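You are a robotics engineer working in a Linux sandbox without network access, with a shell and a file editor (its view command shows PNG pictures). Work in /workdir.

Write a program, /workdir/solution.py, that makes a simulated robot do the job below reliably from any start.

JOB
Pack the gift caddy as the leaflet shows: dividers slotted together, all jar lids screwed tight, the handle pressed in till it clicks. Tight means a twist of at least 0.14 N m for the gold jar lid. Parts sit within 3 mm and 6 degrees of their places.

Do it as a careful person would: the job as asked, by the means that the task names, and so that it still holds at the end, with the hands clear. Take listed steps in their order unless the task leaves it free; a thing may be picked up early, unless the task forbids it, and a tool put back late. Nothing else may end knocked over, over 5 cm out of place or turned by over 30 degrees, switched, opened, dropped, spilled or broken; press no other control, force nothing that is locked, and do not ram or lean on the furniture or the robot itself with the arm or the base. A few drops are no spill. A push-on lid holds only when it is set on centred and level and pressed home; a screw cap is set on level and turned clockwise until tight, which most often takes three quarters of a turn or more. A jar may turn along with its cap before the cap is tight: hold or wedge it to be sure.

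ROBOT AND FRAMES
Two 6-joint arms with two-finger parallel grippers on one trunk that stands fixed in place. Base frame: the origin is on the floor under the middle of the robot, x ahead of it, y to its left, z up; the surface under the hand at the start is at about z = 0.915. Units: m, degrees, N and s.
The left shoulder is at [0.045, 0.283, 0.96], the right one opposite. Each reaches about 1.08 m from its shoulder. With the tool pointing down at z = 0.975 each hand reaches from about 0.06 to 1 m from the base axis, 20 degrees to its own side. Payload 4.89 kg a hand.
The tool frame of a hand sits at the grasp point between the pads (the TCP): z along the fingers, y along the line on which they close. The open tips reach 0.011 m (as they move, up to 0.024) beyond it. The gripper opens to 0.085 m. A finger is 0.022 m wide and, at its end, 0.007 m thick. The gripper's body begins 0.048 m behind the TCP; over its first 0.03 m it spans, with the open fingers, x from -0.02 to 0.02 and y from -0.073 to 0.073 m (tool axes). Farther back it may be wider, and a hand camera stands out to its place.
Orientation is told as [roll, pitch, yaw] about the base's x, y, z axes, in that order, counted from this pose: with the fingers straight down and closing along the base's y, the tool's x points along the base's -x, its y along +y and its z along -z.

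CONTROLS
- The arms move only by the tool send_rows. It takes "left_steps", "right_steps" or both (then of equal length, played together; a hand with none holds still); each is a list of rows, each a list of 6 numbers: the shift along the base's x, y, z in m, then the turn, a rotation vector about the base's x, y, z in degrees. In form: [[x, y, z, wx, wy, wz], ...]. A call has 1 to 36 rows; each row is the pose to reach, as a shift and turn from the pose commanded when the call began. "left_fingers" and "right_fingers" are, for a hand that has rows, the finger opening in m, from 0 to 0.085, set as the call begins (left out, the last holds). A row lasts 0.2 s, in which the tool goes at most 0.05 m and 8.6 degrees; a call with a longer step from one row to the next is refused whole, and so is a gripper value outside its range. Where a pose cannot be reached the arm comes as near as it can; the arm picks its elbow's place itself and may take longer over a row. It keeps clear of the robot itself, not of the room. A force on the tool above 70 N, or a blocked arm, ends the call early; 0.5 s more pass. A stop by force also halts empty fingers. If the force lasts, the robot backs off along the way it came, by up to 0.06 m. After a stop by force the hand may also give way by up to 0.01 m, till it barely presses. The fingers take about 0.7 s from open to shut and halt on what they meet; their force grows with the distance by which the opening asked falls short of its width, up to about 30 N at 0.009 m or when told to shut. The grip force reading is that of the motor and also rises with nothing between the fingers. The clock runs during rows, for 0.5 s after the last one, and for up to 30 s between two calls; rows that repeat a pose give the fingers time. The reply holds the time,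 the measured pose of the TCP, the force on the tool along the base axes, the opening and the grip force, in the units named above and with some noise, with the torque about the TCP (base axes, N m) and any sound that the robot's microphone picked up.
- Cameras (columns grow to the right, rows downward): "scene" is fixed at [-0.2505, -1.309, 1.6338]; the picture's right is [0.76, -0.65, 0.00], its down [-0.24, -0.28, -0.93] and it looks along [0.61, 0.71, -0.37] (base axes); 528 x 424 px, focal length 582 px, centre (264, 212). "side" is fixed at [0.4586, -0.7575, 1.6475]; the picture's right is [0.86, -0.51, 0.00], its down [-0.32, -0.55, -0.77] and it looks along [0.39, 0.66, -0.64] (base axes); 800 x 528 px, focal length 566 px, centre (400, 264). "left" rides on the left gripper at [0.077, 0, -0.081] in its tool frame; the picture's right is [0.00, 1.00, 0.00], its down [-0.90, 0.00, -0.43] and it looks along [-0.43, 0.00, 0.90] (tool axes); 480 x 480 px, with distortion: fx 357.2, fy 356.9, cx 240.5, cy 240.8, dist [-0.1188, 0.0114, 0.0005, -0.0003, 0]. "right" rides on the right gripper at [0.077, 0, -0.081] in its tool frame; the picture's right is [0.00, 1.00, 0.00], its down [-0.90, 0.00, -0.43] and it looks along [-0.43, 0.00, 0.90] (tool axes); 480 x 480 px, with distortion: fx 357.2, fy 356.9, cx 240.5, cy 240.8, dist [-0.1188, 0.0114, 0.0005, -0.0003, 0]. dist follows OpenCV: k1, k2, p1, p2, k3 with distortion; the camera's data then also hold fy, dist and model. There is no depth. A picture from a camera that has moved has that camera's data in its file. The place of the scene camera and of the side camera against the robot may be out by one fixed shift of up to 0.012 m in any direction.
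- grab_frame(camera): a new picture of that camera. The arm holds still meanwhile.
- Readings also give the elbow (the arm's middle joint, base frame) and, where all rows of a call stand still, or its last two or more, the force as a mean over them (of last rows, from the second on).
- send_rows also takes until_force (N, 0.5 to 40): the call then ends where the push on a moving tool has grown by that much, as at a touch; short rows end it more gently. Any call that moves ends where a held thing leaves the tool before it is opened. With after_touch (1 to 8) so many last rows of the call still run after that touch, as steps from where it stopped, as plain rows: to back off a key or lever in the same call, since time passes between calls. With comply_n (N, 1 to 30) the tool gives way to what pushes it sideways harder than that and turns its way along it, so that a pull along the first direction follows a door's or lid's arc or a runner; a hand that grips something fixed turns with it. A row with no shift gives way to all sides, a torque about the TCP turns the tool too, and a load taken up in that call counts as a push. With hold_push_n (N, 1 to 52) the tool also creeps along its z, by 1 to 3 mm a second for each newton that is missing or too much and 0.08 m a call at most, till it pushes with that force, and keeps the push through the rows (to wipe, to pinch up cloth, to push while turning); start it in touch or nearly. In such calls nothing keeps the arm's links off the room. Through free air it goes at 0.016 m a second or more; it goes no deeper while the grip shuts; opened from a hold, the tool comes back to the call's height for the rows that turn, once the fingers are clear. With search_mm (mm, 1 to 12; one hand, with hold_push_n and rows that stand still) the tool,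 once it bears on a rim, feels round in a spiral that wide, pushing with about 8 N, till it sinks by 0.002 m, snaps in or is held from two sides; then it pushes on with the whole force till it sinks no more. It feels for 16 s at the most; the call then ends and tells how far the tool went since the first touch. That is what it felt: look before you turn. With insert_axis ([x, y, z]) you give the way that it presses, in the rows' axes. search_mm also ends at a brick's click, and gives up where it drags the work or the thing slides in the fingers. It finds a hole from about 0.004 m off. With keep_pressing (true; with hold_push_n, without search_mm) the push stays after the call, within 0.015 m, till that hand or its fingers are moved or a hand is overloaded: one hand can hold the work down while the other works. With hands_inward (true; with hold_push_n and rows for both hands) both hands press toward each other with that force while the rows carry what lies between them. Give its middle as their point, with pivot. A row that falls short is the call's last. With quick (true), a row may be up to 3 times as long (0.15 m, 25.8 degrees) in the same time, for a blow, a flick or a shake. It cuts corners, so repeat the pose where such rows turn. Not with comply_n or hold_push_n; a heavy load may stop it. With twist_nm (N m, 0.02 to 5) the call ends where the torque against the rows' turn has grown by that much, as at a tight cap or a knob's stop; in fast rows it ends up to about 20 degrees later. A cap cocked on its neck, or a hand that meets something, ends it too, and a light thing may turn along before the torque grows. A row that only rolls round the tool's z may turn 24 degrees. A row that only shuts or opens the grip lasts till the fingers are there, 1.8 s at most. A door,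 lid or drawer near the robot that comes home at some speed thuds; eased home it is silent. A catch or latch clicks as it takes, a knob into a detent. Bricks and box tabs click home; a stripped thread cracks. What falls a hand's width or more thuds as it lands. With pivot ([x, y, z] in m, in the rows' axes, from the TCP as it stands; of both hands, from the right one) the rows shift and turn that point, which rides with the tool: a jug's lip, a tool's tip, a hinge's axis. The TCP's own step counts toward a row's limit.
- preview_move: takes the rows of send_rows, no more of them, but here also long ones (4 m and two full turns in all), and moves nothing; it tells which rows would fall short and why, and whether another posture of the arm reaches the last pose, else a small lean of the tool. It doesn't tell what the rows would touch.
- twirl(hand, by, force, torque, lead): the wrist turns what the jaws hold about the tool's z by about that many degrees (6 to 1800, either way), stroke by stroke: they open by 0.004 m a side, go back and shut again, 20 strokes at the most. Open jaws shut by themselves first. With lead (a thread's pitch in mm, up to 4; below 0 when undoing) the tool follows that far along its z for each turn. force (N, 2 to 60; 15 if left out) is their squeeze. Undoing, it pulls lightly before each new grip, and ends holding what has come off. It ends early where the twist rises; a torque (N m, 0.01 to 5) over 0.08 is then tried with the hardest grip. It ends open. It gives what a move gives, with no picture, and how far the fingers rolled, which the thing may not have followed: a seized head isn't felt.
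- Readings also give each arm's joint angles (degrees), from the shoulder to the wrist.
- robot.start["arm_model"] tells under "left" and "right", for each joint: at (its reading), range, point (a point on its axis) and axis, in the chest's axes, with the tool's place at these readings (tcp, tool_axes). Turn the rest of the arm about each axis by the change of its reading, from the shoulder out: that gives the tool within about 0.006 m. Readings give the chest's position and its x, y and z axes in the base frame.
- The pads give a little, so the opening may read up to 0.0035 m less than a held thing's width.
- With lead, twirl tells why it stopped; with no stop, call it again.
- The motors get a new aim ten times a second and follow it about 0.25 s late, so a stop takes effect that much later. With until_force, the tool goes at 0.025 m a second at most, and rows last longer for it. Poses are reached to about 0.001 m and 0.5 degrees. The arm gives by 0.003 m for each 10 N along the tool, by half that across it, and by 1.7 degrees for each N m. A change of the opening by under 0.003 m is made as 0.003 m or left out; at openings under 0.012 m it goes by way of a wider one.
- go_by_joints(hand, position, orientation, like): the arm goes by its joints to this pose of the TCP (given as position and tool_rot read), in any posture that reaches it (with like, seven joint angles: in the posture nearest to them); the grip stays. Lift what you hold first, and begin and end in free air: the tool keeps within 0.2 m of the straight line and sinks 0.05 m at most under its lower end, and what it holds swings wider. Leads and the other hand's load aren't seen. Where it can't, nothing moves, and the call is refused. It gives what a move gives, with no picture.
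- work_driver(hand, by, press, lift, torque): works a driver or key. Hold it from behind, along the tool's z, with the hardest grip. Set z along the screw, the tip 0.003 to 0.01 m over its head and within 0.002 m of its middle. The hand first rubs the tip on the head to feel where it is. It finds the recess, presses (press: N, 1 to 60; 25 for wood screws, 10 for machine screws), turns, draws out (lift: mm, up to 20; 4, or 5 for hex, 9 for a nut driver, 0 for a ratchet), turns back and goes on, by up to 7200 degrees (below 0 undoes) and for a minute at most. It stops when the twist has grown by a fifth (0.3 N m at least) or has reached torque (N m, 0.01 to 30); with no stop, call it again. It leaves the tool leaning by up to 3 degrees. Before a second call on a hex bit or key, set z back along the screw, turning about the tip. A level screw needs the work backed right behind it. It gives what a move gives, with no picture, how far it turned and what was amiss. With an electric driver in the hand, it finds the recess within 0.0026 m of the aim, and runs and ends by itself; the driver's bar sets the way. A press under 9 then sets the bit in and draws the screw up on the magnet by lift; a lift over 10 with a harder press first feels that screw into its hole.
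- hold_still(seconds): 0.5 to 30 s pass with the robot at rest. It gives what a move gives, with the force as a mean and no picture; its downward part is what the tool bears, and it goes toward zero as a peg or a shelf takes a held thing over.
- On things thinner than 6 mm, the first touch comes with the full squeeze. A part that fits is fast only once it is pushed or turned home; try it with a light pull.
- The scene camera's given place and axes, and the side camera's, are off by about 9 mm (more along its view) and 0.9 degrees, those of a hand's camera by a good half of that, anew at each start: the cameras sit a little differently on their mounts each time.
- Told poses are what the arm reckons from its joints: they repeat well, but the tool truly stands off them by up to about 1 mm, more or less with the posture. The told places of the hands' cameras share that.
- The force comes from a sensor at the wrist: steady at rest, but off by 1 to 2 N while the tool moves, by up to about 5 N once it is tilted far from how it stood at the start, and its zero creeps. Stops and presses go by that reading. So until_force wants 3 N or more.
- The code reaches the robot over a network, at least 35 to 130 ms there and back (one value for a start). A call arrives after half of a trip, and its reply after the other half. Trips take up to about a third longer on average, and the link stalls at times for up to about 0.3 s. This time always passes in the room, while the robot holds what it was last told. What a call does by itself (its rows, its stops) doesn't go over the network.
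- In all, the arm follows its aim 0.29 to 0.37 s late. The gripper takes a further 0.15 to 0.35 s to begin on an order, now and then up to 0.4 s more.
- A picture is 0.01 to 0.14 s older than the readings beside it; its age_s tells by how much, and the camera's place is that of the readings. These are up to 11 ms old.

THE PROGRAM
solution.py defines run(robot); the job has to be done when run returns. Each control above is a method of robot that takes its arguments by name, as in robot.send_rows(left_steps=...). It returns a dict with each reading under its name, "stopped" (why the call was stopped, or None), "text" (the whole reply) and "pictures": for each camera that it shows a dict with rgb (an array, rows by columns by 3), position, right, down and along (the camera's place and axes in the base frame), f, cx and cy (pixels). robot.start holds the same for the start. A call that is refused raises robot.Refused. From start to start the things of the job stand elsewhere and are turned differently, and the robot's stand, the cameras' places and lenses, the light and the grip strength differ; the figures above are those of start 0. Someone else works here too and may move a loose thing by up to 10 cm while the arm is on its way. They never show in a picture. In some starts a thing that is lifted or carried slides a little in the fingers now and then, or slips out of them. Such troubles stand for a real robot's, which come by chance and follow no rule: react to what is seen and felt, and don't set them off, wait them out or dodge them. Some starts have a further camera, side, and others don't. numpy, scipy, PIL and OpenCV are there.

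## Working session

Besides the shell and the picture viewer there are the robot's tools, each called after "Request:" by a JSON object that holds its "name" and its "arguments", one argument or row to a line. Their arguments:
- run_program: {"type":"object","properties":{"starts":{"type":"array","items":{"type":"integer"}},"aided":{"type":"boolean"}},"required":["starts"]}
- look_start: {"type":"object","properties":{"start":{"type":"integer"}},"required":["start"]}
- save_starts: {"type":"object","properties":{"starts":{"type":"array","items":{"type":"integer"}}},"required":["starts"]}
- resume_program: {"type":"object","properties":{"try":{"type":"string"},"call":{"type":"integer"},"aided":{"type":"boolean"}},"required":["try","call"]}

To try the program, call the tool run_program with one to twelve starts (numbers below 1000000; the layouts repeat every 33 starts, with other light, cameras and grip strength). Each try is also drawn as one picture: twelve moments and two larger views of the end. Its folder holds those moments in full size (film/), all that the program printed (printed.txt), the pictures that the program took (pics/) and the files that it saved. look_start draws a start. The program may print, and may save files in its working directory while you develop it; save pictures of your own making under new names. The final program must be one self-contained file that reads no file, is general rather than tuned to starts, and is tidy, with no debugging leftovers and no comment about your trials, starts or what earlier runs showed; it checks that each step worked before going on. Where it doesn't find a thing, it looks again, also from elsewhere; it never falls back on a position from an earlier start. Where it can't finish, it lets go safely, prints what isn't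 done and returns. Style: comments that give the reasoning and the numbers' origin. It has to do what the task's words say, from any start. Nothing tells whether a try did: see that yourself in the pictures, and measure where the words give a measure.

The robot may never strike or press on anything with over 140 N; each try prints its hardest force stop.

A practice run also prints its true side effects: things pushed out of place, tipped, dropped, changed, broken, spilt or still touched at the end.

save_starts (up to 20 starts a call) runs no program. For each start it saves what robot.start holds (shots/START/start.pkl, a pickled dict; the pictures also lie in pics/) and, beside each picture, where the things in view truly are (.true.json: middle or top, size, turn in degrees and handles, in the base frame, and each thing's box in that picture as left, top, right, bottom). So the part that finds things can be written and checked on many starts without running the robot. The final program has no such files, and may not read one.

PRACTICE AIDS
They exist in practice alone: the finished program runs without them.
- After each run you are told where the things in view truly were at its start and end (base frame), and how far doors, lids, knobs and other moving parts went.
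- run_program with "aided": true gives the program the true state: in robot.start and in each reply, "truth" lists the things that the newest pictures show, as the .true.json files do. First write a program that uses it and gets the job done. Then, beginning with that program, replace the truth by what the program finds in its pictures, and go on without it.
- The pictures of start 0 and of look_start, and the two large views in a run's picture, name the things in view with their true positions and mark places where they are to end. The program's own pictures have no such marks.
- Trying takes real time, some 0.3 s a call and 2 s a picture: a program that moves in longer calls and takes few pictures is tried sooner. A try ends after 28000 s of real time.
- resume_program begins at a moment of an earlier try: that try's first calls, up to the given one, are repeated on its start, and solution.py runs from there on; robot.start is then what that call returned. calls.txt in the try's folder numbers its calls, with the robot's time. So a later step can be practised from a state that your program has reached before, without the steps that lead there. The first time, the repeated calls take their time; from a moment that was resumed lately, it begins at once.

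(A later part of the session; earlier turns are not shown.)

```bash
cd /workdir && cat dev/p30_shapes.py dev/p40_fit.py dev/p50_search.py
```

```text
# ---------------------------------------------------------------------------------------------
# Shapes. Each stands on z = 0 of its own frame; labels and the caddy's heart face its -y.
# ---------------------------------------------------------------------------------------------

class Boxes:
    """A shape made of boxes, each given as (x0, x1, y0, y1, z0, z1) in mm."""

    def __init__(self, boxes, spacing=0.004):
        boxes = np.array(boxes, float) / 1000
        self.lo, self.hi = boxes[:, 0::2], boxes[:, 1::2]
        self.height = self.hi[:, 2].max()
        self.middle = (self.lo.min(0) + self.hi.max(0)) / 2
        self.radius = np.linalg.norm(self.hi.max(0) - self.middle)
        points, tangents, faces = [], [], []
        eye = np.eye(3)
        for lo, hi in zip(self.lo, self.hi):
            mid, half = (lo + hi) / 2, (hi - lo) / 2
            ticks = [(np.arange(n) + 0.5) / n * 2 - 1 for n in np.ceil(2 * half / spacing).astype(int)]
            for k in range(3):
                i, j = (k + 1) % 3, (k + 2) % 3
                for a in (-1, 1):
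                    for b in (-1, 1):
                        line = mid + half * (a * eye[i] + b * eye[j] + ticks[k][:, None] * eye[k])
                        # Where another box touches, the edge is no outer edge of the whole.
                        line = line[~self.inside(line + 1e-4 * (a * eye[i] - b * eye[j]))
                                    & ~self.inside(line - 1e-4 * (a * eye[i] - b * eye[j]))]
                        points.append(line)
                        tangents.append(np.tile(eye[k], (len(line), 1)))
                    u, v = [g.reshape(-1, 1) for g in np.meshgrid(ticks[i][::2], ticks[j][::2])]
                    faces.append(mid + half * (a * eye[k] + u * eye[i] + v * eye[j]))
        self.points, self.tangents = np.concatenate(points), np.concatenate(tangents)
        self.faces = np.concatenate(faces)
        self.hull = np.array([corner for box in boxes for corner in itertools.product(*box.reshape(3, 2))])

    def inside(self, points):
        return ((points[..., None, :] > self.lo) & (points[..., None, :] < self.hi)).all(-1).any(-1)

    def distance(self, points):
        """From each point to the nearest box; below 0 inside."""
        out = np.maximum(self.lo - points[:, None], points[:, None] - self.hi)
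        return (np.linalg.norm(np.maximum(out, 0), axis=-1) + np.minimum(out.max(-1), 0)).min(-1)

    def hides(self, points, eye):
        """Whether the shape lies between each point and the eye (slab test)."""
        ray = (eye - points)[:, None] + 1e-12
        t0, t1 = (self.lo + 5e-5 - points[:, None]) / ray, (self.hi - 5e-5 - points[:, None]) / ray
        enter, leave = np.minimum(t0, t1).max(-1), np.maximum(t0, t1).min(-1)
        return ((enter < leave) & (leave > 0) & (enter < 1)).any(-1)

    def edges(self, eye):
        shown = ~self.hides(self.points, eye)
        return self.points[shown], self.tangents[shown]


class Turned:
    """A round shape, given by its outline as (radius, height) in mm from the foot to the top.
    The rings listed in `marked` show as edges even where they are not on the silhouette."""

    def __init__(self, outline, marked, spacing=0.003):
        self.outline, self.marked, self.spacing = np.array(outline, float) / 1000, marked, spacing
        self.height = self.outline[:, 1].max()
        self.middle = vec(0, 0, self.height / 2)
        self.radius = np.linalg.norm(self.outline - self.middle[1:], axis=1).max()
        closed = np.r_[[[0, self.outline[0, 1]]], self.outline, [[0, self.outline[-1, 1]]]]
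        self.strips = list(zip(closed, closed[1:]))
        self.normals = [unit(vec(b[1] - a[1], a[0] - b[0])) for a, b in self.strips]
        self.faces = np.concatenate([self.ring(*(a + (b - a) * t), 2 * spacing)[0] for a, b in self.strips
                                     for t in self.ticks(a, b, 2 * spacing)])
        self.points = self.hull = np.concatenate([self.ring(r, z, 0.004)[0] for r, z in self.outline])

    @staticmethod
    def ticks(a, b, spacing):
        count = int(np.ceil(np.linalg.norm(b - a) / spacing))
        return (np.arange(count) + 0.5) / count

    @staticmethod
    def ring(r, z, spacing):
        angle = np.linspace(0, 2 * np.pi, int(np.ceil(2 * np.pi * r / spacing)), endpoint=False)
        c, s = np.cos(angle), np.sin(angle)
        return np.c_[r * c, r * s, z + 0 * c], np.c_[-s, c, 0 * c]

    def inside(self, points):
        radius = np.interp(points[..., 2], self.outline[:, 1], self.outline[:, 0], 0, 0)
        return np.hypot(points[..., 0], points[..., 1]) < radius - 2e-4

    def distance(self, points):
        """From each point to the cylinder round the shape; below 0 inside."""
        return np.maximum(np.hypot(points[:, 0], points[:, 1]) - self.outline[:, 0].max(),
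                          np.abs(points[:, 2] - self.middle[2]) - self.middle[2])

    def hides(self, points, eye):
        ray = eye - points
        ray /= np.linalg.norm(ray, axis=1, keepdims=True)
        nearest = ((self.middle - points) * ray).sum(1, keepdims=True)
        steps = np.maximum(nearest + np.linspace(-0.6, 0.6, 50) * max(self.height, 0.05), 0.002)
        return self.inside(points[:, None] + steps[..., None] * ray[:, None]).any(1)

    def edges(self, eye):
        points, tangents = [], []
        for k, (r, z) in enumerate(self.outline):
            ring, along = self.ring(r, z, self.spacing)
            facing = [((eye - ring) * np.c_[ring[:, :2] / r * n[0], n[1] + 0 * ring[:, 2]]).sum(1) > 0
                      for n in self.normals[k:k + 2]]
            keep = (facing[0] | facing[1]) if k in self.marked else (facing[0] ^ facing[1])
            points.append(ring[keep])
            tangents.append(along[keep])
        for (a, b), n in zip(self.strips[1:-1], self.normals[1:-1]):
            # The rays graze a cone where its normal is square to them.
            grazing = (n @ a - n[1] * eye[2]) / (n[0] * np.hypot(eye[0], eye[1]) + 1e-12)
            for sign in (-1, 1) if abs(grazing) < 1 else ():
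                out = heading(bearing(eye) + sign * np.degrees(np.arccos(grazing)))
                line = a + (b - a) * self.ticks(a, b, self.spacing)[:, None]
                points.append(line[:, :1] * out + line[:, 1:] * UP)
                tangents.append(np.tile(unit((b - a)[0] * out + (b - a)[1] * UP), (len(line), 1)))
        points, tangents = np.concatenate(points), np.concatenate(tangents)
        shown = ~self.hides(points, eye)
        return points[shown], tangents[shown]


class Cup(Turned):
    """A round shape that is open at its foot, with walls of 1.8 mm. From that side, its inner
    rim and the far edge of its floor show as well."""

    def edges(self, eye):
        points, tangents = super().edges(eye)
        if eye[2] >= 0:
            return points, tangents
        radius, depth = self.outline[-1] - 0.0018
        floor, along = self.ring(radius, depth, self.spacing)
        mouth = floor + (eye - floor) * depth / (depth - eye[2])
        shown = np.hypot(mouth[:, 0], mouth[:, 1]) < radius - 0.002
        return np.r_[points, floor[shown], floor[shown] * [1, 1, 0]], np.r_[tangents, along[shown], along[shown]]


def mirrored(*boxes):
    """The boxes with their mirror images in x and y, each once."""
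    return sorted({(*sorted((a * x0, a * x1)), *sorted((b * y0, b * y1)), z0, z1)
                   for x0, x1, y0, y1, z0, z1 in boxes for a in (-1, 1) for b in (-1, 1)})


# Sizes in mm, measured in rectified hand camera pictures.
CADDY = Boxes(mirrored((-128.6, 128.6, -66.8, 66.8, 0, 8),            # floor
                       (-128.6, 128.6, 60.2, 66.8, 8, 50.3),          # long walls
                       (120.15, 128.6, -60.2, 60.2, 8, 50.3),         # end walls
                       (120.15, 128.6, -16, 16, 50.3, 117.2),         # uprights
                       (120.15, 128.6, 6.4, 16, 117.2, 134.6)))       # their forks
LONG = Boxes(mirrored((-119, 119, -1.5, 1.5, 0, 21), (1.9, 58.1, -1.5, 1.5, 21, 42),
                      (61.9, 119, -1.5, 1.5, 21, 42)), 0.003)
SHORT = Boxes(mirrored((-59, 59, -1.5, 1.5, 21, 41.8), (2, 59, -1.5, 1.5, 0, 21)), 0.003)
HANDLE = Boxes(mirrored((-130.2, 130.2, -5.8, 5.8, 0.5, 14), (130.2, 134, -10.3, 10.3, 0, 15)), 0.003)
TIN = Boxes([(-22, 22, -22, 22, 0, 63.3), (-23, 23, -23, 23, 63.3, 74.5)], 0.003)
# A jar's clear neck (39.5 mm across, up to 66 mm) hardly shows; the jam inside it does.
JAR = Turned([(21.4, 0), (23.4, 3), (23.4, 47.7), (19.75, 53.4), (17.3, 53.5), (17.3, 59)], (3, 5))
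JAR_GLASS = Turned([(23.5, 0), (23.5, 50), (19.75, 54.4), (19.75, 66)], (3,))
BOTTLE = Turned([(20.8, 0), (22.8, 3), (22.8, 51), (10, 70), (10, 76.5), (12, 76.6), (12, 90.3)], (5, 6))
LID = Cup([(22.7, 0), (22.7, 12.6)], (0, 1))

# ---------------------------------------------------------------------------------------------
# Fitting shapes to pictures
# ---------------------------------------------------------------------------------------------

EDGE_STEP = 5.0     # tone change per pixel that counts as half an edge; grain gives about 1 to 2


def in_sight(points, view, others):
    """Which points the view has in its field, and hidden by none of the (shape, pose) pairs."""
    keep = view.sees(points)
    rays = view.p - points
    rays /= np.linalg.norm(rays, axis=1, keepdims=True)
    for shape, pose in others:
        if shape.inside(pose.local(view.p)):      # the camera's own hand, masked already
            continue
        offset = pose(shape.middle) - points
        near = keep & ((offset ** 2).sum(1) - (offset * rays).sum(1) ** 2 < shape.radius ** 2)
        if near.any():
            keep[near] = ~shape.hides(pose.local(points[near]), pose.local(view.p))
    return keep


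def shown_edges(shape, pose, view, others=()):
    """Points and directions, in the shape's frame, of the edges that the view should show."""
    points, tangents = shape.edges(pose.local(view.p))
    keep = in_sight(pose(points), view, others)
    return points[keep], tangents[keep]


def edge_normals(view, points, tangents):
    """Pixels of edge points with the unit vectors along and across the edge in the picture."""
    pixels = view.project(points)
    along = view.project(points + 1e-4 * tangents) - pixels
    along /= np.linalg.norm(along, axis=1, keepdims=True) + 1e-12
    return pixels, along, along[:, ::-1] * [1, -1]


def nearest_edges(view, points, tangents, reach):
    """Seeks the picture's edge within `reach` pixels across each model edge.
    Gives the pixel found, the direction across the edge and a weight from 0 to 1."""
    pixels, along, across = edge_normals(view, points, tangents)
    offsets = np.arange(-reach - 1, reach + 1.25, 0.5)
    strip = (pixels[:, None, None] + offsets[:, None, None] * across[:, None, None]
             + np.arange(-2, 2.1)[:, None] * along[:, None, None])
    profile = view.sample(view.tones, strip).mean(2)
    strength = np.linalg.norm(profile[:, 2:] - profile[:, :-2], axis=-1)
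    middle, offsets = strength[:, 1:-1], offsets[2:-2]
    peaks = (middle >= strength[:, :-2]) & (middle >= strength[:, 2:])
    merit = peaks * np.sqrt(middle) * np.exp(-0.5 * (offsets / (0.8 * reach)) ** 2)
    rows, best = np.arange(len(points)), merit.argmax(1)
    shift = offsets[best] + 0.5 * peak_offset(*[strength[rows, best + k] for k in range(3)])
    found = middle[rows, best] * peaks[rows, best]
    return pixels + shift[:, None] * across, across, found ** 2 / (found ** 2 + EDGE_STEP ** 2)


def varied(pose, frame, x):
    """The pose turned about the frame's axes by x[3:], and shifted along them by x[:3]."""
    return pose.turned(frame.R @ x[3:], frame.p).moved(frame.R @ x[:3])


def fit(shape, guess, views, spread, others=(), reaches=(5, 3, 2, 2), frame=None):
    """Moves the pose till the shape's edges lie on the pictures' edges. `spread` says how far the
    guess may be off: along each axis of the frame in m, and about each in degrees.
    Gives the pose and the share of its shown edges that the pictures bear out."""
    spread, frame = np.array(spread, float), frame or Pose(guess(shape.middle))
    x, support = np.zeros(6), 0.0

    def posed(x):
        return varied(guess, frame, x)

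    for k, reach in enumerate(reaches):
        pose = posed(x)
        if k % 2 == 0:          # what is hidden changes little from one round to the next
            shown = [(view, *shown_edges(shape, pose, view, others)) for view in views]
        seen = [(view, points, *nearest_edges(view, pose(points), tangents @ pose.R.T, reach))
                for view, points, tangents in shown if len(points) >= 5]
        if not seen:
            return guess, 0.0
        weight = np.concatenate([s[4] for s in seen])
        trust = np.concatenate([np.full(len(s[1]), s[0].weight) for s in seen])

        def gaps(x):
            pose = posed(x)
            return np.concatenate([((v.project(pose(q)) - at) * across).sum(1) for v, q, at, across, _ in seen])

        # The steps are so small that the gaps are linear in them.
        gap, start = gaps(x), x
        slope = np.stack([(gaps(x + step) - gap) / step.sum() for step in np.diag([1e-5] * 3 + [1e-2] * 3)], 1) * spread
        for _ in range(4):
            left = gap + slope @ ((x - start) / spread)
            # Neighbouring edge points err together, so each counts as if good to 2 pixels only.
            w = trust * weight / (1 + (left / (0.25 * reach)) ** 2) / 2.0 ** 2
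            x = x - spread * np.linalg.solve(np.einsum("ni,n,nj->ij", slope, w, slope) + np.eye(6),
                                             (w * left) @ slope + x / spread)
        support = float(np.mean(weight * (np.abs(gaps(x)) < 1.2)))
    return posed(x), support



def lengthwise(shape, pose, views, others, span):
    """A fit hardly notices a shift along a long shape, so the edges that run across it are tried
    at every half millimetre within the span."""
    shifts = np.arange(-span, span + 1e-4, 0.0005)
    merit = -np.abs(shifts)         # decides only where none of those edges is in sight
    for view in views:
        points, tangents = shown_edges(shape, pose, view, others)
        across = np.abs(tangents[:, 0]) < 0.5
        if across.any():
            moved = np.concatenate([points[across] + [shift, 0, 0] for shift in shifts])
            pixels, _, normal = edge_normals(view, pose(moved), np.tile(tangents[across] @ pose.R.T, (len(shifts), 1)))
            step = ((view.sample(view.tones, pixels + normal / 2) - view.sample(view.tones, pixels - normal / 2)) ** 2).sum(1)
            merit += view.weight * (step / (step + 4 * EDGE_STEP ** 2)).reshape(len(shifts), -1).sum(1)
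    return pose.moved(shifts[merit.argmax()] * pose.R[:, 0])

# ---------------------------------------------------------------------------------------------
# Searching the counter
# ---------------------------------------------------------------------------------------------

CELL = 0.002        # grid of the maps; a pixel covers about 1 mm at the distance of an overview
MARGIN = 72         # cells round the searched area, for the caddy's half diagonal
SIGHT = 0.62        # beyond this a pixel covers more than a cell's worth of detail
WAYS = 8            # edge directions told apart


class Maps:
    """The views laid onto level planes. Seen so, a level edge or a point of a thing falls on the
    same cell in every view, and moving the thing only shifts its pattern."""

    def __init__(self, views, lo, hi):
        self.views, self.lo = views, np.array(lo[:2])
        self.count = np.ceil((np.array(hi[:2]) - self.lo) / (2 * CELL)).astype(int) + 1
        self.ticks = [self.lo[k] + CELL * np.arange(-MARGIN, 2 * self.count[k] + MARGIN) for k in (0, 1)]
        self.layers = {}

    def patches(self, z):
        """For each view: the block of cells round its field, their pixels, and which it sees."""
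        border = vec(*[(u, v) for u in (0, 240, 479) for v in (0, 240, 479)])
        for view in self.views:
            field = np.clip(view.on_level(border, z), view.p - 0.8 * SIGHT, view.p + 0.8 * SIGHT)
            block = tuple(slice(*np.searchsorted(t, (c.min(), c.max()))) for t, c in zip(self.ticks, field.T))
            x, y = np.meshgrid(self.ticks[0][block[0]], self.ticks[1][block[1]], indexing="ij")
            if min(x.shape) > 3:
                grid = np.dstack([x, y, np.full_like(x, z)])
                pixels = view.project(grid).astype(np.float32)
                yield view, block, pixels, view.sample(view.clear, pixels) * (((grid - view.p) ** 2).sum(-1) < SIGHT ** 2)

    def layer(self, z, what):
        """Mean over the views of a colour's likeness, or of the edges that run one way (0 to 255)."""
        if (z, what) not in self.layers:
            kinds = [what] if what in COLOURS else range(WAYS)
            *sums, watchers = np.zeros((len(kinds) + 1, *map(len, self.ticks)), np.float32)
            for view, block, pixels, clear in self.patches(z):
                watchers[block] += clear
                if what in COLOURS:
                    sums[0][block] += view.likeness(what, pixels) * clear
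                    continue
                tones = view.sample(view.tones, pixels)
                dx, dy = [cv2.Sobel(tones, -1, *d, scale=0.125) for d in ((0, 1), (1, 0))]
                xx, yy, xy = [np.einsum("ijk,ijk->ij", a, b) for a, b in ((dx, dx), (dy, dy), (dx, dy))]
                strength = (xx + yy) / (xx + yy + EDGE_STEP ** 2) * cv2.erode(clear, None)
                for k in kinds:
                    c, s, _ = np.float32(heading(180 * k / WAYS + 90))
                    share = (c * c * xx + s * s * yy + 2 * c * s * xy) / (xx + yy + 1e-6)
                    sums[k][block] += cv2.dilate(strength * np.square(share * share * share), None)
            self.layers.update({(z, k): np.uint8(255 * total / np.maximum(watchers, 1)) for k, total in zip(kinds, sums)})
        return self.layers[z, what]

    def mean(self, points, whats, step):
        """For each place of the area: the mean of the layers under the points moved there."""
        total = np.zeros(self.count, np.uint16)
        cells = np.round(points[:, :2] / CELL).astype(int) + MARGIN
        for (i, j), z, what in zip(cells, np.round(points[:, 2] / step) * step, whats):
            total += self.layer(round(z, 4), what)[i:i + 2 * self.count[0]:2, j:j + 2 * self.count[1]:2]
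        return total / np.float32(255 * len(points))

    def likely(self, shape, colour, rest, yaws):
        """Places for a shape that lies as `rest` does, turned by one of the yaws: best first."""
        points, tangents = shape.edges(rest.local(rest(shape.middle) + 5 * UP + [0.01, 0.01, 0]))
        points, tangents = rest(points), tangents @ rest.R.T
        # Low edges are mostly hidden in a slanted view; upright ones are not level.
        keep = (np.abs(tangents[:, 2]) < 0.5) & (points[:, 2] > COUNTER + 0.3 * (points[:, 2].max() - COUNTER))
        pick = np.random.default_rng(0).permutation
        chosen = pick(np.flatnonzero(keep))[:160]
        points, tangents, faces = points[chosen], tangents[chosen], pick(rest(shape.faces))[:100]
        faces = faces + 0.15 * (rest(shape.middle) - faces)
        # Just outside the shape the colour should end; that rules out the borders of large areas.
        lo, hi = faces.min(0) - 0.016, faces.max(0) + 0.016
        round_it = [(1 - t) * lo + t * hi for t in vec(*[c for u in np.linspace(0, 1, 8) for side in (0, 1)
                                                         for c in ((u, side, 0.5), (side, u, 0.5))])]
        scores = []
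        for yaw in yaws:
            Q = about_z(yaw)
            ways = [int(round((bearing(t) + yaw) / 180 * WAYS)) % WAYS for t in tangents]
            inside, outside = [self.mean(p @ Q.T, [colour] * len(p), 0.012) for p in (faces, np.array(round_it))]
            scores.append(self.mean(points @ Q.T, ways, 0.004) * np.sqrt(np.maximum(inside - 0.8 * outside, 0)))
        best, which = np.max(scores, 0), np.argmax(scores, 0)
        while best.max() > 0.1:
            i, j = np.unravel_index(best.argmax(), best.shape)
            yield Pose([*(self.lo + 2 * CELL * vec(i, j)), 0], about_z(yaws[which[i, j]])) @ rest
            best[max(i - 2, 0):i + 3, max(j - 2, 0):j + 3] = 0      # a fit reaches that far


def colour_field(colour, views, centre, half, others):
    """A grid over the counter, indexed [x, y, z], of how much the views that see each point show
    the colour there. A point that none sees counts as 0.25, one inside a known thing as -1."""
    layers = []
    for z in np.arange(COUNTER, COUNTER + 0.16, 2 * CELL):
        grid = level_grid(centre, half, 2 * CELL, z)
        points = grid.reshape(-1, 3)
        seen = np.array([in_sight(points, view, others) for view in views])
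        tint = np.array([view.likeness(colour, view.project(points)) for view in views])
        layer = ((tint * seen).sum(0) + 0.125) / (seen.sum(0) + 0.5)
        for shape, pose in others:
            layer[shape.inside(pose.local(points))] = -1
        layers.append(layer.reshape(grid.shape[:2]))
    return np.dstack([-np.ones_like(layers[0]), *layers])


def tumbled(shape, colour, views, centre, others, half=0.14):
    """Poses, best first, for a shape that may lie any way and at any height round a spot: many
    random ones climb to where the shape is full of the colour and a shell round it is not."""
    field = colour_field(colour, views, centre, half, others)
    corner = vec(centre[0] - half, centre[1] - half, COUNTER - 2 * CELL)
    rng = np.random.default_rng(0)
    skin = rng.permutation(shape.faces)[:70] - shape.middle
    extent = np.abs(skin).max(0)
    body, shell = skin * np.maximum(1 - 0.002 / extent, 0), skin * (1 + 0.009 / extent)

    def merit(p, R):
        inside, outside = [map_coordinates(field, ((p[:, None] + q @ R.transpose(0, 2, 1) - corner) / (2 * CELL)).T,
                                           order=1, mode="nearest") for q in (body, shell)]
        return inside.mean(0) - 0.6 * np.maximum(outside, 0).mean(0)

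    odds = np.maximum(field - 0.5 * uniform_filter(np.maximum(field, 0), 25), 0).ravel() ** 4 + 1e-12
    p = corner + 2 * CELL * np.array(np.unravel_index(rng.choice(odds.size, 4000, p=odds / odds.sum()), field.shape)).T
    R = Rotation.random(len(p), 0).as_matrix()
    score = merit(p, R)
    for k, step in enumerate(np.geomspace(0.012, 0.001, 60)):
        best = np.argsort(-score)[:max(int(4000 * 0.85 ** k), 400)]
        p, R, score = p[best], R[best], score[best]
        new_p = p + rng.normal(size=p.shape) * step * rng.random((len(p), 1))
        new_R = turn(np.degrees(rng.normal(size=p.shape) * step / shape.radius) * 2 * rng.random((len(p), 1))) @ R
        new = merit(new_p, new_R)
        better = new > score
        p[better], R[better], score[better] = new_p[better], new_R[better], new[better]
    # Poses are told apart by their middle and their top; a fit bridges 6 mm.
    marks, left = np.c_[p, p + shape.radius * R[:, :, 2]], np.argsort(-score)
    while len(left):
        yield Pose(p[left[0]] - R[left[0]] @ shape.middle, R[left[0]])
        left = left[np.abs(marks[left] - marks[left[0]]).max(1) > 0.006]


def colour_share(shape, colour, pose, views, others=()):
    """How much of the shape's shown surface has the colour."""
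    values, some = [[]], shape.faces[::1 + len(shape.faces) // 250]
    for view in views:
        points = some[~shape.hides(some, pose.local(view.p))]
        points = pose(points + 0.1 * (shape.middle - points))
        points = points[in_sight(points, view, others)]
        if len(points):
            values.append(view.likeness(colour, view.project(points)))
    values = np.concatenate(values)
    return float(values.sum() / max(len(values), 15))
```

```bash
cd /workdir && cat dev/p60_parts.py dev/p70_scene.py
```

```text
# ---------------------------------------------------------------------------------------------
# The parts, their places in the caddy, and how the hand may hold them
# ---------------------------------------------------------------------------------------------

BOARD = COUNTER + 0.009     # top of the board and of the tray on which the parts are laid out


@lru_cache(None)
def hand_shape(width_mm):
    """The hand in its tool frame: pads, fingers, links, body, wrist and camera. The sizes are the
    task's, and those of the fingers' backs as the cameras show them."""
    w, tip = width_mm / 2, 1000 * tip_reach(width_mm / 1000)
    links = 61 + 12 * width_mm / 85
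    return Boxes(mirrored((-11, 11, w, w + 6.5, tip - 8.5, tip), (-11, 11, w, w + 12, tip - 36, tip - 8.5),
                          (-19, 19, w, w + 24, tip - 42, tip - 36), (-19, 19, w, w + 36, -48, tip - 42),
                          (-20, 20, -links, links, -78, -48), (-45, 45, -45, 45, -240, -78))
                 + [(45, 102, -25, 25, -125, -72)], 0.05)


Hold = namedtuple("Hold", "pose width cost")       # the tool in the part's frame, and the width gripped


def grips(width, tips, yaws, leans, cost=0.0, beyond=0.0):
    """Holds with the finger tips' middle at one of `tips` (mm) or so far beyond it, the hand
    turned by a yaw and leaned about the line on which the fingers close."""
    found = []
    for tip, yaw, lean in itertools.product(tips, yaws, leans):
        R = tool(yaw) @ turn([0, lean, 0])
        found.append(Hold(Pose(vec(*tip) / 1000 + R[:, 2] * (beyond - tip_reach(width)), R), width, cost))
    return found


def all_round(width, tips, yaws, beyond):
    """Holds from every side, for a part that may lie any way. Deeper ones are safer."""
    return [hold for k, depth in enumerate(beyond) for hold in grips(width, tips, yaws, range(-180, 180, 9), k, depth)]


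def edgewise(x):
    """Holds on a divider that lies flat: by its long edges, x mm off its middle, tips flush with its far face."""
    found = []
    for end, face, way in itertools.product((-1, 1), repeat=3):
        R = np.array([[way * face, 0, 0], [0, 0, -way], [0, face, 0]], float).T
        found.append(Hold(Pose(vec(end * x / 1000, face * (0.0015 - tip_reach(0.042)), 0.021), R), 0.042, 0))
    return found


class Part:
    """One thing of the job. `seat` is its place in the caddy's frame (x, y, z in mm, and yaw),
    `period` the turn after which it looks the same (0: round). With `holds` it can be packed;
    `rescues` serve to set it right when it has fallen, `edges` when it is a flat divider."""

    def __init__(self, name, shape, colour, seat, period, holds, rescues=(), edges=()):
        self.name, self.shape, self.colour = name, shape, colour
        self.seat = Pose(vec(*seat[:3]) / 1000, about_z(seat[3]))
        self.period, self.holds, self.rescues, self.edges = period, holds, rescues, edges
        self.body = JAR_GLASS if shape is JAR else shape
        self.slim = shape in (LONG, SHORT, HANDLE)
        # The rating from which it counts as seen lies midway between what it gets and what other
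        # things get: round gold spots and long dark edges are common on a kitchen counter.
        self.enough = 0.45 if shape is LID else 0.33 if shape is HANDLE else 0.22
        self.pose = None            # in the base frame, once found
        self.sure = False           # whether nothing has happened to it since
        self.origin = None          # where it was last taken from
        self.mirages = []           # places where a closer look did not show it
        self.blocked = []           # places where the hand's body met something on the way to it
        self.packed = self.done = False     # let go at its place; finished and checked there
        self.fault = None           # why it is not done
        self.jar = None             # for a lid: the jar that it goes on,
        self.turned = 0.0           # how far it has been screwed down,
        self.tight = False          # and whether that was to the end

    @property
    def handled(self):
        return self.origin is not None

    def solid(self):
        """Points all over it, to keep the hand clear of."""
        return self.pose(np.r_[self.body.faces, self.body.points])

    def lowest(self, pose):
        return pose(self.body.hull)[:, 2].min()

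    def spins(self):
        return [Pose(np.zeros(3), about_z(yaw)) for yaw in range(0, 360, self.period or 10)]

    def seats(self):
        return [self.seat @ spin for spin in self.spins()]

    def reversed(self, pose):
        """The pose turned end over end."""
        return pose.turned(180 * pose.R[:, 1], pose(self.shape.middle))

    def tipped(self, angle):
        """Its pose over the origin when it is tipped by an angle and touches the level z = 0."""
        pose = Pose(np.zeros(3), turn([angle, 0, 0]))
        return pose.moved(-pose(self.shape.middle) * [1, 1, 0] - self.lowest(pose) * UP)

    def rests(self):
        """The ways in which it usually lies on a level, upright first."""
        return [self.tipped(angle) for angle in {CADDY: [0], LID: [0, 180][:1 + self.handled]}.get(self.shape, [0, 90])]


def leaflet_parts():
    """The parts in the leaflet's order. Seen from the heart's side, x runs to the right; the cells
    are 60 mm squares, and each aim lies between a cell's middle and that of its clear space."""
    every, leans = range(0, 360, 10), (0, -8, 8, -16, 16, -24, 24)
    long = ([hold for x in (0, -40, 40, -80, 80) for hold in grips(0.003, [(x, 0, 24)], (0, 180), leans, abs(x) / 40)],
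            all_round(0.003, [(x, 0, 21) for x in (-105, -80, -30, 30, 80, 105)], (0, 180), (0, -0.008)), edgewise(45))
    # A short divider is held off its middle, where the fingers pass the long one and the uprights.
    short = (grips(0.003, [(-37, 0, 24), (37, 0, 24)], (0, 180), leans),
             all_round(0.003, [(x, 0, 21) for x in (-45, -20, 20, 45)], (0, 180), (0, -0.008)), edgewise(37))
    tin = (grips(0.047, [(0, 0, 55)], every[::9], leans),
           all_round(0.044, [(0, 0, 42), (0, 0, 20)], every[::9], (0.012, 0.004)))
    bottle = (grips(0.0236, [(0, 0, 77)], every, leans),
              all_round(0.0456, [(0, 0, 38), (0, 0, 18)], every, (0.012, 0.007)))
    jar = (grips(0.0395, [(0, 0, 55.5)], every, leans),
           all_round(0.047, [(0, 0, 35), (0, 0, 18)], every, (0.012, 0.007)))
    rim = grips(0.046, [(0, 0, 3.5)], every, leans), all_round(0.046, [(0, 0, 6), (0, 0, -1)], every, (0.005,))
    # The handle lies far out, where the hand has to lean about it; it then rolls to fit the pads.
    bar = [Hold(hold.pose.turned([lean, 0, 0], vec(0, 0, 0.007)).moved(abs(lean) * 0.00015 * UP), hold.width, abs(lean) / 8)
           for hold in grips(0.012, [(0, 0, 3)], (0, 180), (0,)) for lean in range(-25, 26, 5)]
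    rolled = [Hold(hold.pose.turned([roll, 0, 0], HANDLE.middle), 0.0135 if roll % 180 else 0.012, abs(hold.pose.p[0]) * 30)
              for hold in grips(0.012, [(x, 0, 3) for x in (-60, -30, 0, 30, 60)], (0, 180), leans) for roll in (0, 90, 270)]
    xs = (-90.4, -30, 30, 90.4)
    parts = [
        Part("long divider", LONG, "card", (0, 0, 8, 0), 180, *long),
        *[Part(f"short divider {k + 1}", SHORT, "card", (x, 0, 8, 90), 180, *short) for k, x in enumerate((-60, 0, 60))],
        Part("cocoa tin", TIN, "cocoa", (xs[2], 30.4, 8, 0), 90, *tin),
        Part("tea tin", TIN, "tea", (xs[1], 30.4, 8, 0), 90, *tin),
        Part("maple syrup", BOTTLE, "maple", (xs[0], 30.4, 8, 0), 0, *bottle),
        Part("honey", BOTTLE, "honey", (xs[3], 30.4, 8, 0), 0, *bottle),
        *[Part(f"{jam} jar", JAR, jam, (x, -30.4, 8, 0), 0, *jar)
          for jam, x in zip(("strawberry", "apricot", "blueberry", "mint"), xs)],
        *[Part(f"lid {k + 1}", LID, "gold", (x, -30.4, 64.5, 0), 0, *rim) for k, x in enumerate(xs)],
        Part("handle", HANDLE, "walnut", (0, 0, 117.5, 0), 180, bar, rolled),
    ]
    for under, lid in zip(parts[8:12], parts[12:16]):
        lid.jar = under
    return parts


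def caddy_part():
    """The caddy is held by a long wall, between two ribs."""
    walls = grips(0.0066, [(x, y, 24) for x in (-30, 30) for y in (-63.5, 63.5)], (0, 180), (0, -10, 10))
    return Part("caddy", CADDY, "pine", (0, 0, 0, 0), 360, walls)


def heart_share(pose, views):
    """How red the spot is where the caddy's heart would be; None if no view faces that wall."""
    spot = pose(vec(*[(x, -0.0668, z) for x in np.linspace(-0.076, -0.064, 4) for z in (0.021, 0.026, 0.031)]))
    shares = [view.likeness("heart", view.project(spot)).mean() for view in views
              if unit(spot.mean(0) - view.p) @ pose.R[:, 1] > 0.2 and view.sees(spot).all()]
    return max(shares, default=None)


# ---------------------------------------------------------------------------------------------
# Knowing where things are
# ---------------------------------------------------------------------------------------------

AREA = (0.42, -0.78), (1.06, 0.86)      # the part of the counter within the arms' reach
WORK_SPOT = vec(0.585, 0.03, COUNTER)   # where both arms reach all of the caddy with the hand upright
CLEAR = 0.60        # rating that no fit with edges mistaken for each other reaches
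OVER_ALL = COUNTER + 0.175              # TCP level at which the finger tips clear the caddy's uprights


def look_pose(target, yaw, dip, distance):
    """Tool pose whose camera looks at the target along a bearing, `dip` degrees below level."""
    R = tool(yaw, (64.5 - dip) * heading(yaw - 90))
    return Pose(target - R @ (distance * CAMERA_ALONG + CAMERA_AT), R)


class Scene:
    """The two arms, the parts, and all the looking that keeps the parts' poses up to date."""

    def __init__(self, robot):
        self.link = Link(robot)
        self.arms = {name: Arm(self.link, name) for name in ("left", "right")}
        self.caddy, self.parts = caddy_part(), leaflet_parts()
        self.overviews = 0

    def other(self, arm):
        return self.arms["right" if arm.name == "left" else "left"]

    def known(self, but=None):
        return [part for part in [self.caddy, *self.parts] if part.pose is not None and part is not but]

    def covers(self, part, at):
        """What may hide some of the part at a pose: (shape, pose) of its neighbours and its contents."""
        others = [(o.shape, at @ part.pose.inverse @ o.pose if part is self.caddy and o.packed else o.pose)
                  for o in self.known(part)]
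        return [(shape, pose) for shape, pose in others
                if np.linalg.norm(pose.p - at.p) < (0.3 if CADDY in (shape, part.shape) else 0.16)]

    def hand_cover(self, arm):
        return hand_shape(round(1000 * arm.width)), arm.pose

    def set_caddy(self, pose):
        for part in self.parts:
            if part.packed:
                part.pose = pose @ self.caddy.pose.inverse @ part.pose
        self.caddy.pose = pose

    def rise(self, arm):
        if arm.p[2] < OVER_ALL - 0.002:
            arm.go(arm.within_reach(arm.pose.moved((OVER_ALL - arm.p[2]) * UP)))

    def arm_for(self, spot):
        return self.arms["left" if spot[1] > WORK_SPOT[1] else "right"]

    def stand_aside(self, arm):
        if arm.pose.gap(arm.aside)[0] > 0.01:
            self.rise(arm)
            arm.go(arm.aside, fingers=OPEN)

    def watch(self, arm, spot):
        """Sets an idle arm's camera where it sees a spot of the caddy from the side, with its
        fingers 0.17 m short of it: out of the way of a hand that works there."""
        goal = look_pose(vec(spot[0], spot[1], COUNTER + 0.075), -arm.side * 52, 32, 0.36)
        if arm.pose.gap(goal)[0] > 0.01:
            self.rise(arm)
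            arm.go(goal, fingers=OPEN)

    def calibrate(self, arm):
        """Finds the camera's place on its mount from five views of the bare counter. Turning the
        hand shows the sideways errors, shifting it that of the height, leaning it those of tilt."""
        for x, y in ((0.58, 0.25), (0.56, 0.12), (0.55, 0.33)):
            views = []
            for dx, dy, z, R in ((0, 0, 1.10, tool(90)), (0, -0.06, 1.09, tool(0)), (0, 0.06, 1.09, tool(0)),
                                 (-0.06, 0, 1.09, tool(0, (0, -20, 0))), (0, 0, 1.10, tool(-90))):
                arm.go(Pose([x + dx, arm.side * y + dy, z], R), fingers=OPEN)
                views.append(arm.picture())
            mount, misfit, matches = solve_mount(views)
            if misfit < 0.0003 and matches > 100:       # sound matches agree to about 0.1 mm
                arm.mount, arm.gain = mount, counter_gain(views)
                return
        raise Trouble(f"the {arm.name} camera could not be calibrated")

    def overview(self):
        """Views of the whole counter, near and far, and each time from other angles."""
        swing, steeper = [(0, 0), (15, 8), (-15, 4)][self.overviews % 3]
        self.overviews += 1
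        views = []
        for arm in self.arms.values():
            self.rise(arm)
            self.stand_aside(self.other(arm))
            for x, y, yaw, dip in ((0.66, 0.02, -10, 66), (0.84, 0.08, -15, 58), (0.88, 0.27, 0, 62),
                                   (0.88, 0.42, 20, 58), (0.80, 0.55, 15, 62), (0.64, 0.36, 0, 66)):
                pose = look_pose(vec(x, arm.side * y, COUNTER), arm.side * (yaw + swing), dip + steeper, 0.46)
                arm.go(arm.within_reach(pose), fingers=OPEN)
                views.append(arm.picture())
        return views

    def rate(self, part, pose, views, spread, reaches=(6, 4, 2, 2), more=(), frame=None):
        """Fits the part near a pose. The rating is high only if both edges and colour agree."""
        views = [v for v in views if np.linalg.norm(v.p - pose.p) < SIGHT]
        covers = self.covers(part, pose) + list(more)
        pose, support = fit(part.shape, pose, views, spread, covers, reaches, frame)
        if part is self.caddy and part.done:    # filled, it shows little but shadow; its many edges suffice
            return pose, support ** 2
        share = colour_share(part.shape, part.colour, pose, views, covers) if views else 0.0
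        return pose, support ** 2 * np.sqrt(min(share / 0.4, 1))

    def rate_widely(self, part, pose, views, spread, more=(), frame=None, tries=24):
        """The same from many first guesses, scattered as widely as `spread` says, for a part that
        may be farther off than one fit reaches. It ends at the first clear match."""
        scatter = np.random.default_rng(0).normal(size=(tries, 6)) * spread
        best = pose, 0.0
        for x in [np.zeros(6), *scatter]:
            guess = varied(pose, frame or Pose(pose(part.shape.middle)), x)
            best = max(best, self.rate(part, guess, views, 0.6 * vec(*spread), (8, 5, 3, 2), more, frame), key=lambda f: f[1])
            if best[1] > CLEAR:
                break
        return self.rate(part, best[0], views, 0.6 * vec(*spread), (3, 2, 2), more, frame)

    def taken(self, part, pose):
        """Whether the part would cut into another known one there, as a look-alike does."""
        inner = pose(0.3 * part.shape.middle + 0.7 * part.shape.faces[::5])
        others = [o for o in self.known(part) if not (part is self.caddy and o.packed)]
        return (any(np.linalg.norm(pose.p - p) < 0.01 for p in part.mirages)
                or any(np.mean(o.shape.distance(o.pose.local(inner)) < 0.002) > 0.15 for o in others
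                       if np.linalg.norm(o.pose.p - pose.p) < 0.3))

    def search(self, part, maps):
        """For each way in which the part usually lies, the best-rated place in the maps that no
        other known part takes up."""
        # Between the counter and the board, a fit reaches either level.
        level, slack, tilt = (COUNTER, 0.001, 0.2) if part is self.caddy else ((COUNTER + BOARD) / 2, 0.004, 0.5)
        for rest in part.rests():
            step = np.degrees(0.005 / np.linalg.norm(rest(part.shape.faces)[:, :2], axis=1).max())
            period = 360 if 1 < rest.tilt < 179 else min(part.period, 180)
            yaws = np.arange(0, period, step) if period else [0]        # the ends miss by 2.5 mm at most
            guesses = maps.likely(part.shape, part.colour, rest.moved(level * UP), yaws)
            found = [self.rate(part, guess, maps.views, (0.004, 0.004, slack, tilt, tilt, 3))
                     for guess in itertools.islice((g for g in guesses if not self.taken(part, g)), 14)]
            pose, rating = max((f for f in found if not self.taken(part, f[0])), key=lambda f: f[1], default=(None, 0))
            if part.shape is LID and 0.1 < rating < CLEAR:      # it may lean on the tray's edge
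                pose, rating = self.rate_widely(part, pose, maps.views, (0.003, 0.003, 0.003, 12, 12, 1))
            if pose is not None:
                yield pose
            if rating > 1.3 * part.enough and not part.handled:
                break

    def search_fallen(self, part, views, spot):
        """The likeliest poses round a spot for a part that may lean on something or lie on top of it."""
        near = [o for o in self.known(part) if np.linalg.norm(o.pose.p - spot) < 0.3]
        blind = [view.without(o.pose(o.shape.hull) for o in near if o.colour == part.colour) for view in views]
        guesses = tumbled(part.shape, part.colour, blind, spot, [(o.shape, o.pose) for o in near])
        rng, swing = np.random.default_rng(0), np.degrees(0.006 / part.shape.radius)

        def judged(guess):
            pose, rating = self.rate(part, guess, views, (0.005, 0.005, 0.005, swing, swing, swing), (8, 5, 3, 2))
            return self.evidence(part, pose, rating, views), pose

        # Labels and shade leave the colour's guess up to 35 degrees off, with one face right at
        # best. So the six best are swung about their corners at random, and keep what fits better.
        best = sorted(map(judged, itertools.islice(guesses, 30)), key=lambda b: -b[0])[:6]
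        for _ in range(30):
            best = [max(b, judged(b[1].turned(rng.normal(size=3) * 1.5 * swing, b[1](rng.choice(part.shape.hull)))),
                        key=lambda b: b[0]) for b in best]
        return [pose for _, pose in best]

    def evidence(self, part, pose, rating, views):
        """Ranks rival poses of a part by how much outline the pictures bear out, beyond the third
        that any pose gets by chance. A part stays aslant or aloft only on something, and that
        is seldom a thing not known."""
        hull = pose(np.r_[part.body.hull, part.body.faces])
        if hull[:, 2].min() < COUNTER - 0.006 or self.taken(part, pose):
            return -np.inf
        level = np.abs(pose.R[2]).max() > 0.99 if part.period else abs(wrap(pose.tilt, 90)) < 8
        if not (level and hull[:, 2].min() < BOARD + 0.005):
            propped = any(o.body.distance(o.pose.local(hull)).min() < 0.005 for o in self.known(part))
            rating *= 0.9 if propped else 0.65
        pixels = [view.project(pose(shown_edges(part.shape, pose, view, self.covers(part, pose))[0]))
                  for view in views if np.linalg.norm(view.p - pose.p) < SIGHT]
        return sum(len(np.unique(np.round(p / 3), axis=0)) for p in pixels) * (np.sqrt(rating) - 0.35)

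    def grounded(self, part, pose, views):
        """Refits a part with what the pictures tell least well taken as known: what is nearly level
        is level (leaning on a 9 mm edge tips a lid by 11 degrees or more), and stands on the counter
        or the board. Heights come out up to 4 mm too low, seldom too high."""
        if part.slim or part is self.caddy:
            pose = lengthwise(part.shape, pose, views, self.covers(part, pose), 0.04)
        if not part.period and 7 < pose.tilt < 173:     # a round part's x axis may as well be the level one
            pose = pose @ Pose(np.zeros(3), about_z(bearing(pose.R[2]) + 90))
        top = max([*pose.R.T, *-pose.R.T], key=lambda axis: axis[2])
        if top[2] > np.cos(np.radians(7)):
            pose = pose.turned(np.degrees(np.cross(top, UP)), pose(part.shape.middle))
            low = part.lowest(pose)
            if low < BOARD + 0.005:
                pose = pose.moved(((COUNTER if low < COUNTER + 0.003 else BOARD) - low) * UP)
                return self.rate(part, pose, views, (0.002, 0.002, 0.0001, 0.02, 0.02, 1), (3, 2, 2))
        return self.rate(part, pose, views, (0.002, 0.002, 0.002, 2, 2, 2), (3, 2, 2))

    def likeliest(self, part, poses, views):
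        """The best of some rival poses, with its rating. The handle is alike on top and beneath."""
        found = [self.grounded(part, pose, views) for pose in poses if part.shape is not HANDLE or pose.tilt < 135]
        say("rivals", [(round(float(r), 2), round(p.tilt), round(max(self.evidence(part, p, r, views), -99))) for p, r in found])
        return max(found, key=lambda f: self.evidence(part, *f, views), default=(None, 0))

    def locate(self, part, maps, spot=None):
        """Searches the maps for the part, and for any pose round a spot where it may have fallen.
        Takes note of it, and tells whether it was there."""
        views, poses = maps.views, list(self.search(part, maps))
        plain = any(self.grounded(part, pose, views)[1] > 0.75 for pose in poses if spot is not None)
        if spot is not None and part is not self.caddy and not plain:
            poses += self.search_fallen(part, views, spot)
        if part.handled and part is not self.caddy:     # it may have fallen end over end
            poses += [part.reversed(pose) for pose in poses]
        pose, rating = self.likeliest(part, poses, views)
        if pose is not None and part is not self.caddy and (part.handled or pose.tilt > 45):
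            # Its two ends look much alike, so both ways round get a close fit before it is settled.
            spread = 0.003, 0.003, 0.002, *[np.degrees(0.003 / part.shape.radius)] * 3
            rivals = [self.rate_widely(part, guess, views, spread)[0] for guess in (pose, part.reversed(pose))]
            pose, rating = self.likeliest(part, [pose, *rivals], views)
        note(part, pose, rating)
        pose = pose if rating > part.enough else None
        if pose is not None and part is self.caddy:
            pose = self.heart_first(pose, maps.views)
        if pose is not None and part is self.caddy and part.pose is not None:
            self.set_caddy(pose)
        elif pose is not None:
            part.pose = pose
        part.sure = pose is not None
        return part.sure

    def heart_first(self, pose, views):
        """The caddy's shape is the same both ways round; the heart tells which is its front.
        Once that is settled, it is taken to have turned the shorter way."""
        flipped = pose @ Pose(np.zeros(3), about_z(180))
        if self.caddy.done:
            return min(pose, flipped, key=lambda p: p.gap(self.caddy.pose)[1])
        here, there = heart_share(pose, views), heart_share(flipped, views)
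        turned = (there or 0) > max(here or 0, 0.4) or (there is None and here is not None and here < 0.1)
        return flipped if turned else pose

    def survey(self):
        """Finds all that is not packed yet. Plain, large things come first, so that their edges
        are not taken for those of a divider or the handle."""
        maps = Maps(self.overview(), *AREA)
        loose = sorted((p for p in self.parts if not p.packed), key=lambda p: p.slim)
        for part in loose:
            part.pose = None
        for part in [self.caddy, *loose]:
            self.locate(part, maps)

    def find(self, part):
        """Looks for a part that is not where it was thought to be: first round its last place,
        from three sides, then over the whole counter."""
        if part.pose is not None:
            last = part.pose(part.shape.middle) * [1, 1, 0] + COUNTER * UP
            arm = self.arm_for(last)
            self.rise(arm)
            self.stand_aside(self.other(arm))
            views = []
            for swing, dip in ((-40, 58), (0, 74), (40, 58)):
                pose = look_pose(last + 0.03 * UP, bearing(last - arm.shoulder) + swing, dip, 0.37)
                arm.go(arm.within_reach(pose), fingers=OPEN)
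                views.append(arm.picture())
            if self.locate(part, Maps(views, last[:2] - 0.16, last[:2] + 0.16), last):      # moves go up to 0.1 m
                return
            part.mirages.append(part.pose.p)
        self.survey()
        if not part.sure:
            raise Trouble(f"the {part.name} is not to be found")

    def see_caddy(self, arm, spot, both):
        """Renews the caddy's pose from the working hand's view, so that the arm's own errors drop
        out, and gives the views. The other hand looks too if asked or if the first is in doubt.
        The arms disagree by about 1 mm, so its camera is moved to where it sees the same pose."""
        caddy, own = self.caddy, arm.picture()
        spread, reaches = (0.002, 0.002, 0.0008, 0.1, 0.1, 0.5), (8, 5, 3, 2, 2, 2)
        pose, own_rating = self.rate(caddy, caddy.pose, [own], spread, reaches)
        note(caddy, pose, own_rating, "own")
        if own_rating > 0.4 and not both:       # shifted lengthwise, it would still have half its edges in line
            self.set_caddy(pose)
            return [own]
        self.watch(self.other(arm), spot)
        side = self.other(arm).picture()
        for searched in (False, True):
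            seen, side_rating = self.rate(caddy, caddy.pose, [side], spread, reaches, [self.hand_cover(arm)])
            pose, own_rating = self.rate(caddy, seen, [own], spread, reaches)
            note(caddy, seen, side_rating, "side")
            if max(side_rating, own_rating) > (0.2 if searched else 0.33):
                break
            if searched or not self.locate(caddy, Maps([own, side], pose.p[:2] - 0.13, pose.p[:2] + 0.13)):
                caddy.sure = False
                raise Trouble("the caddy is not where it was")
        self.set_caddy(pose if own_rating > 0.25 else seen)
        if side_rating > 0.25:
            side.move(caddy.pose @ seen.inverse)
        side.weight = 0.5
        return [own, side]
```

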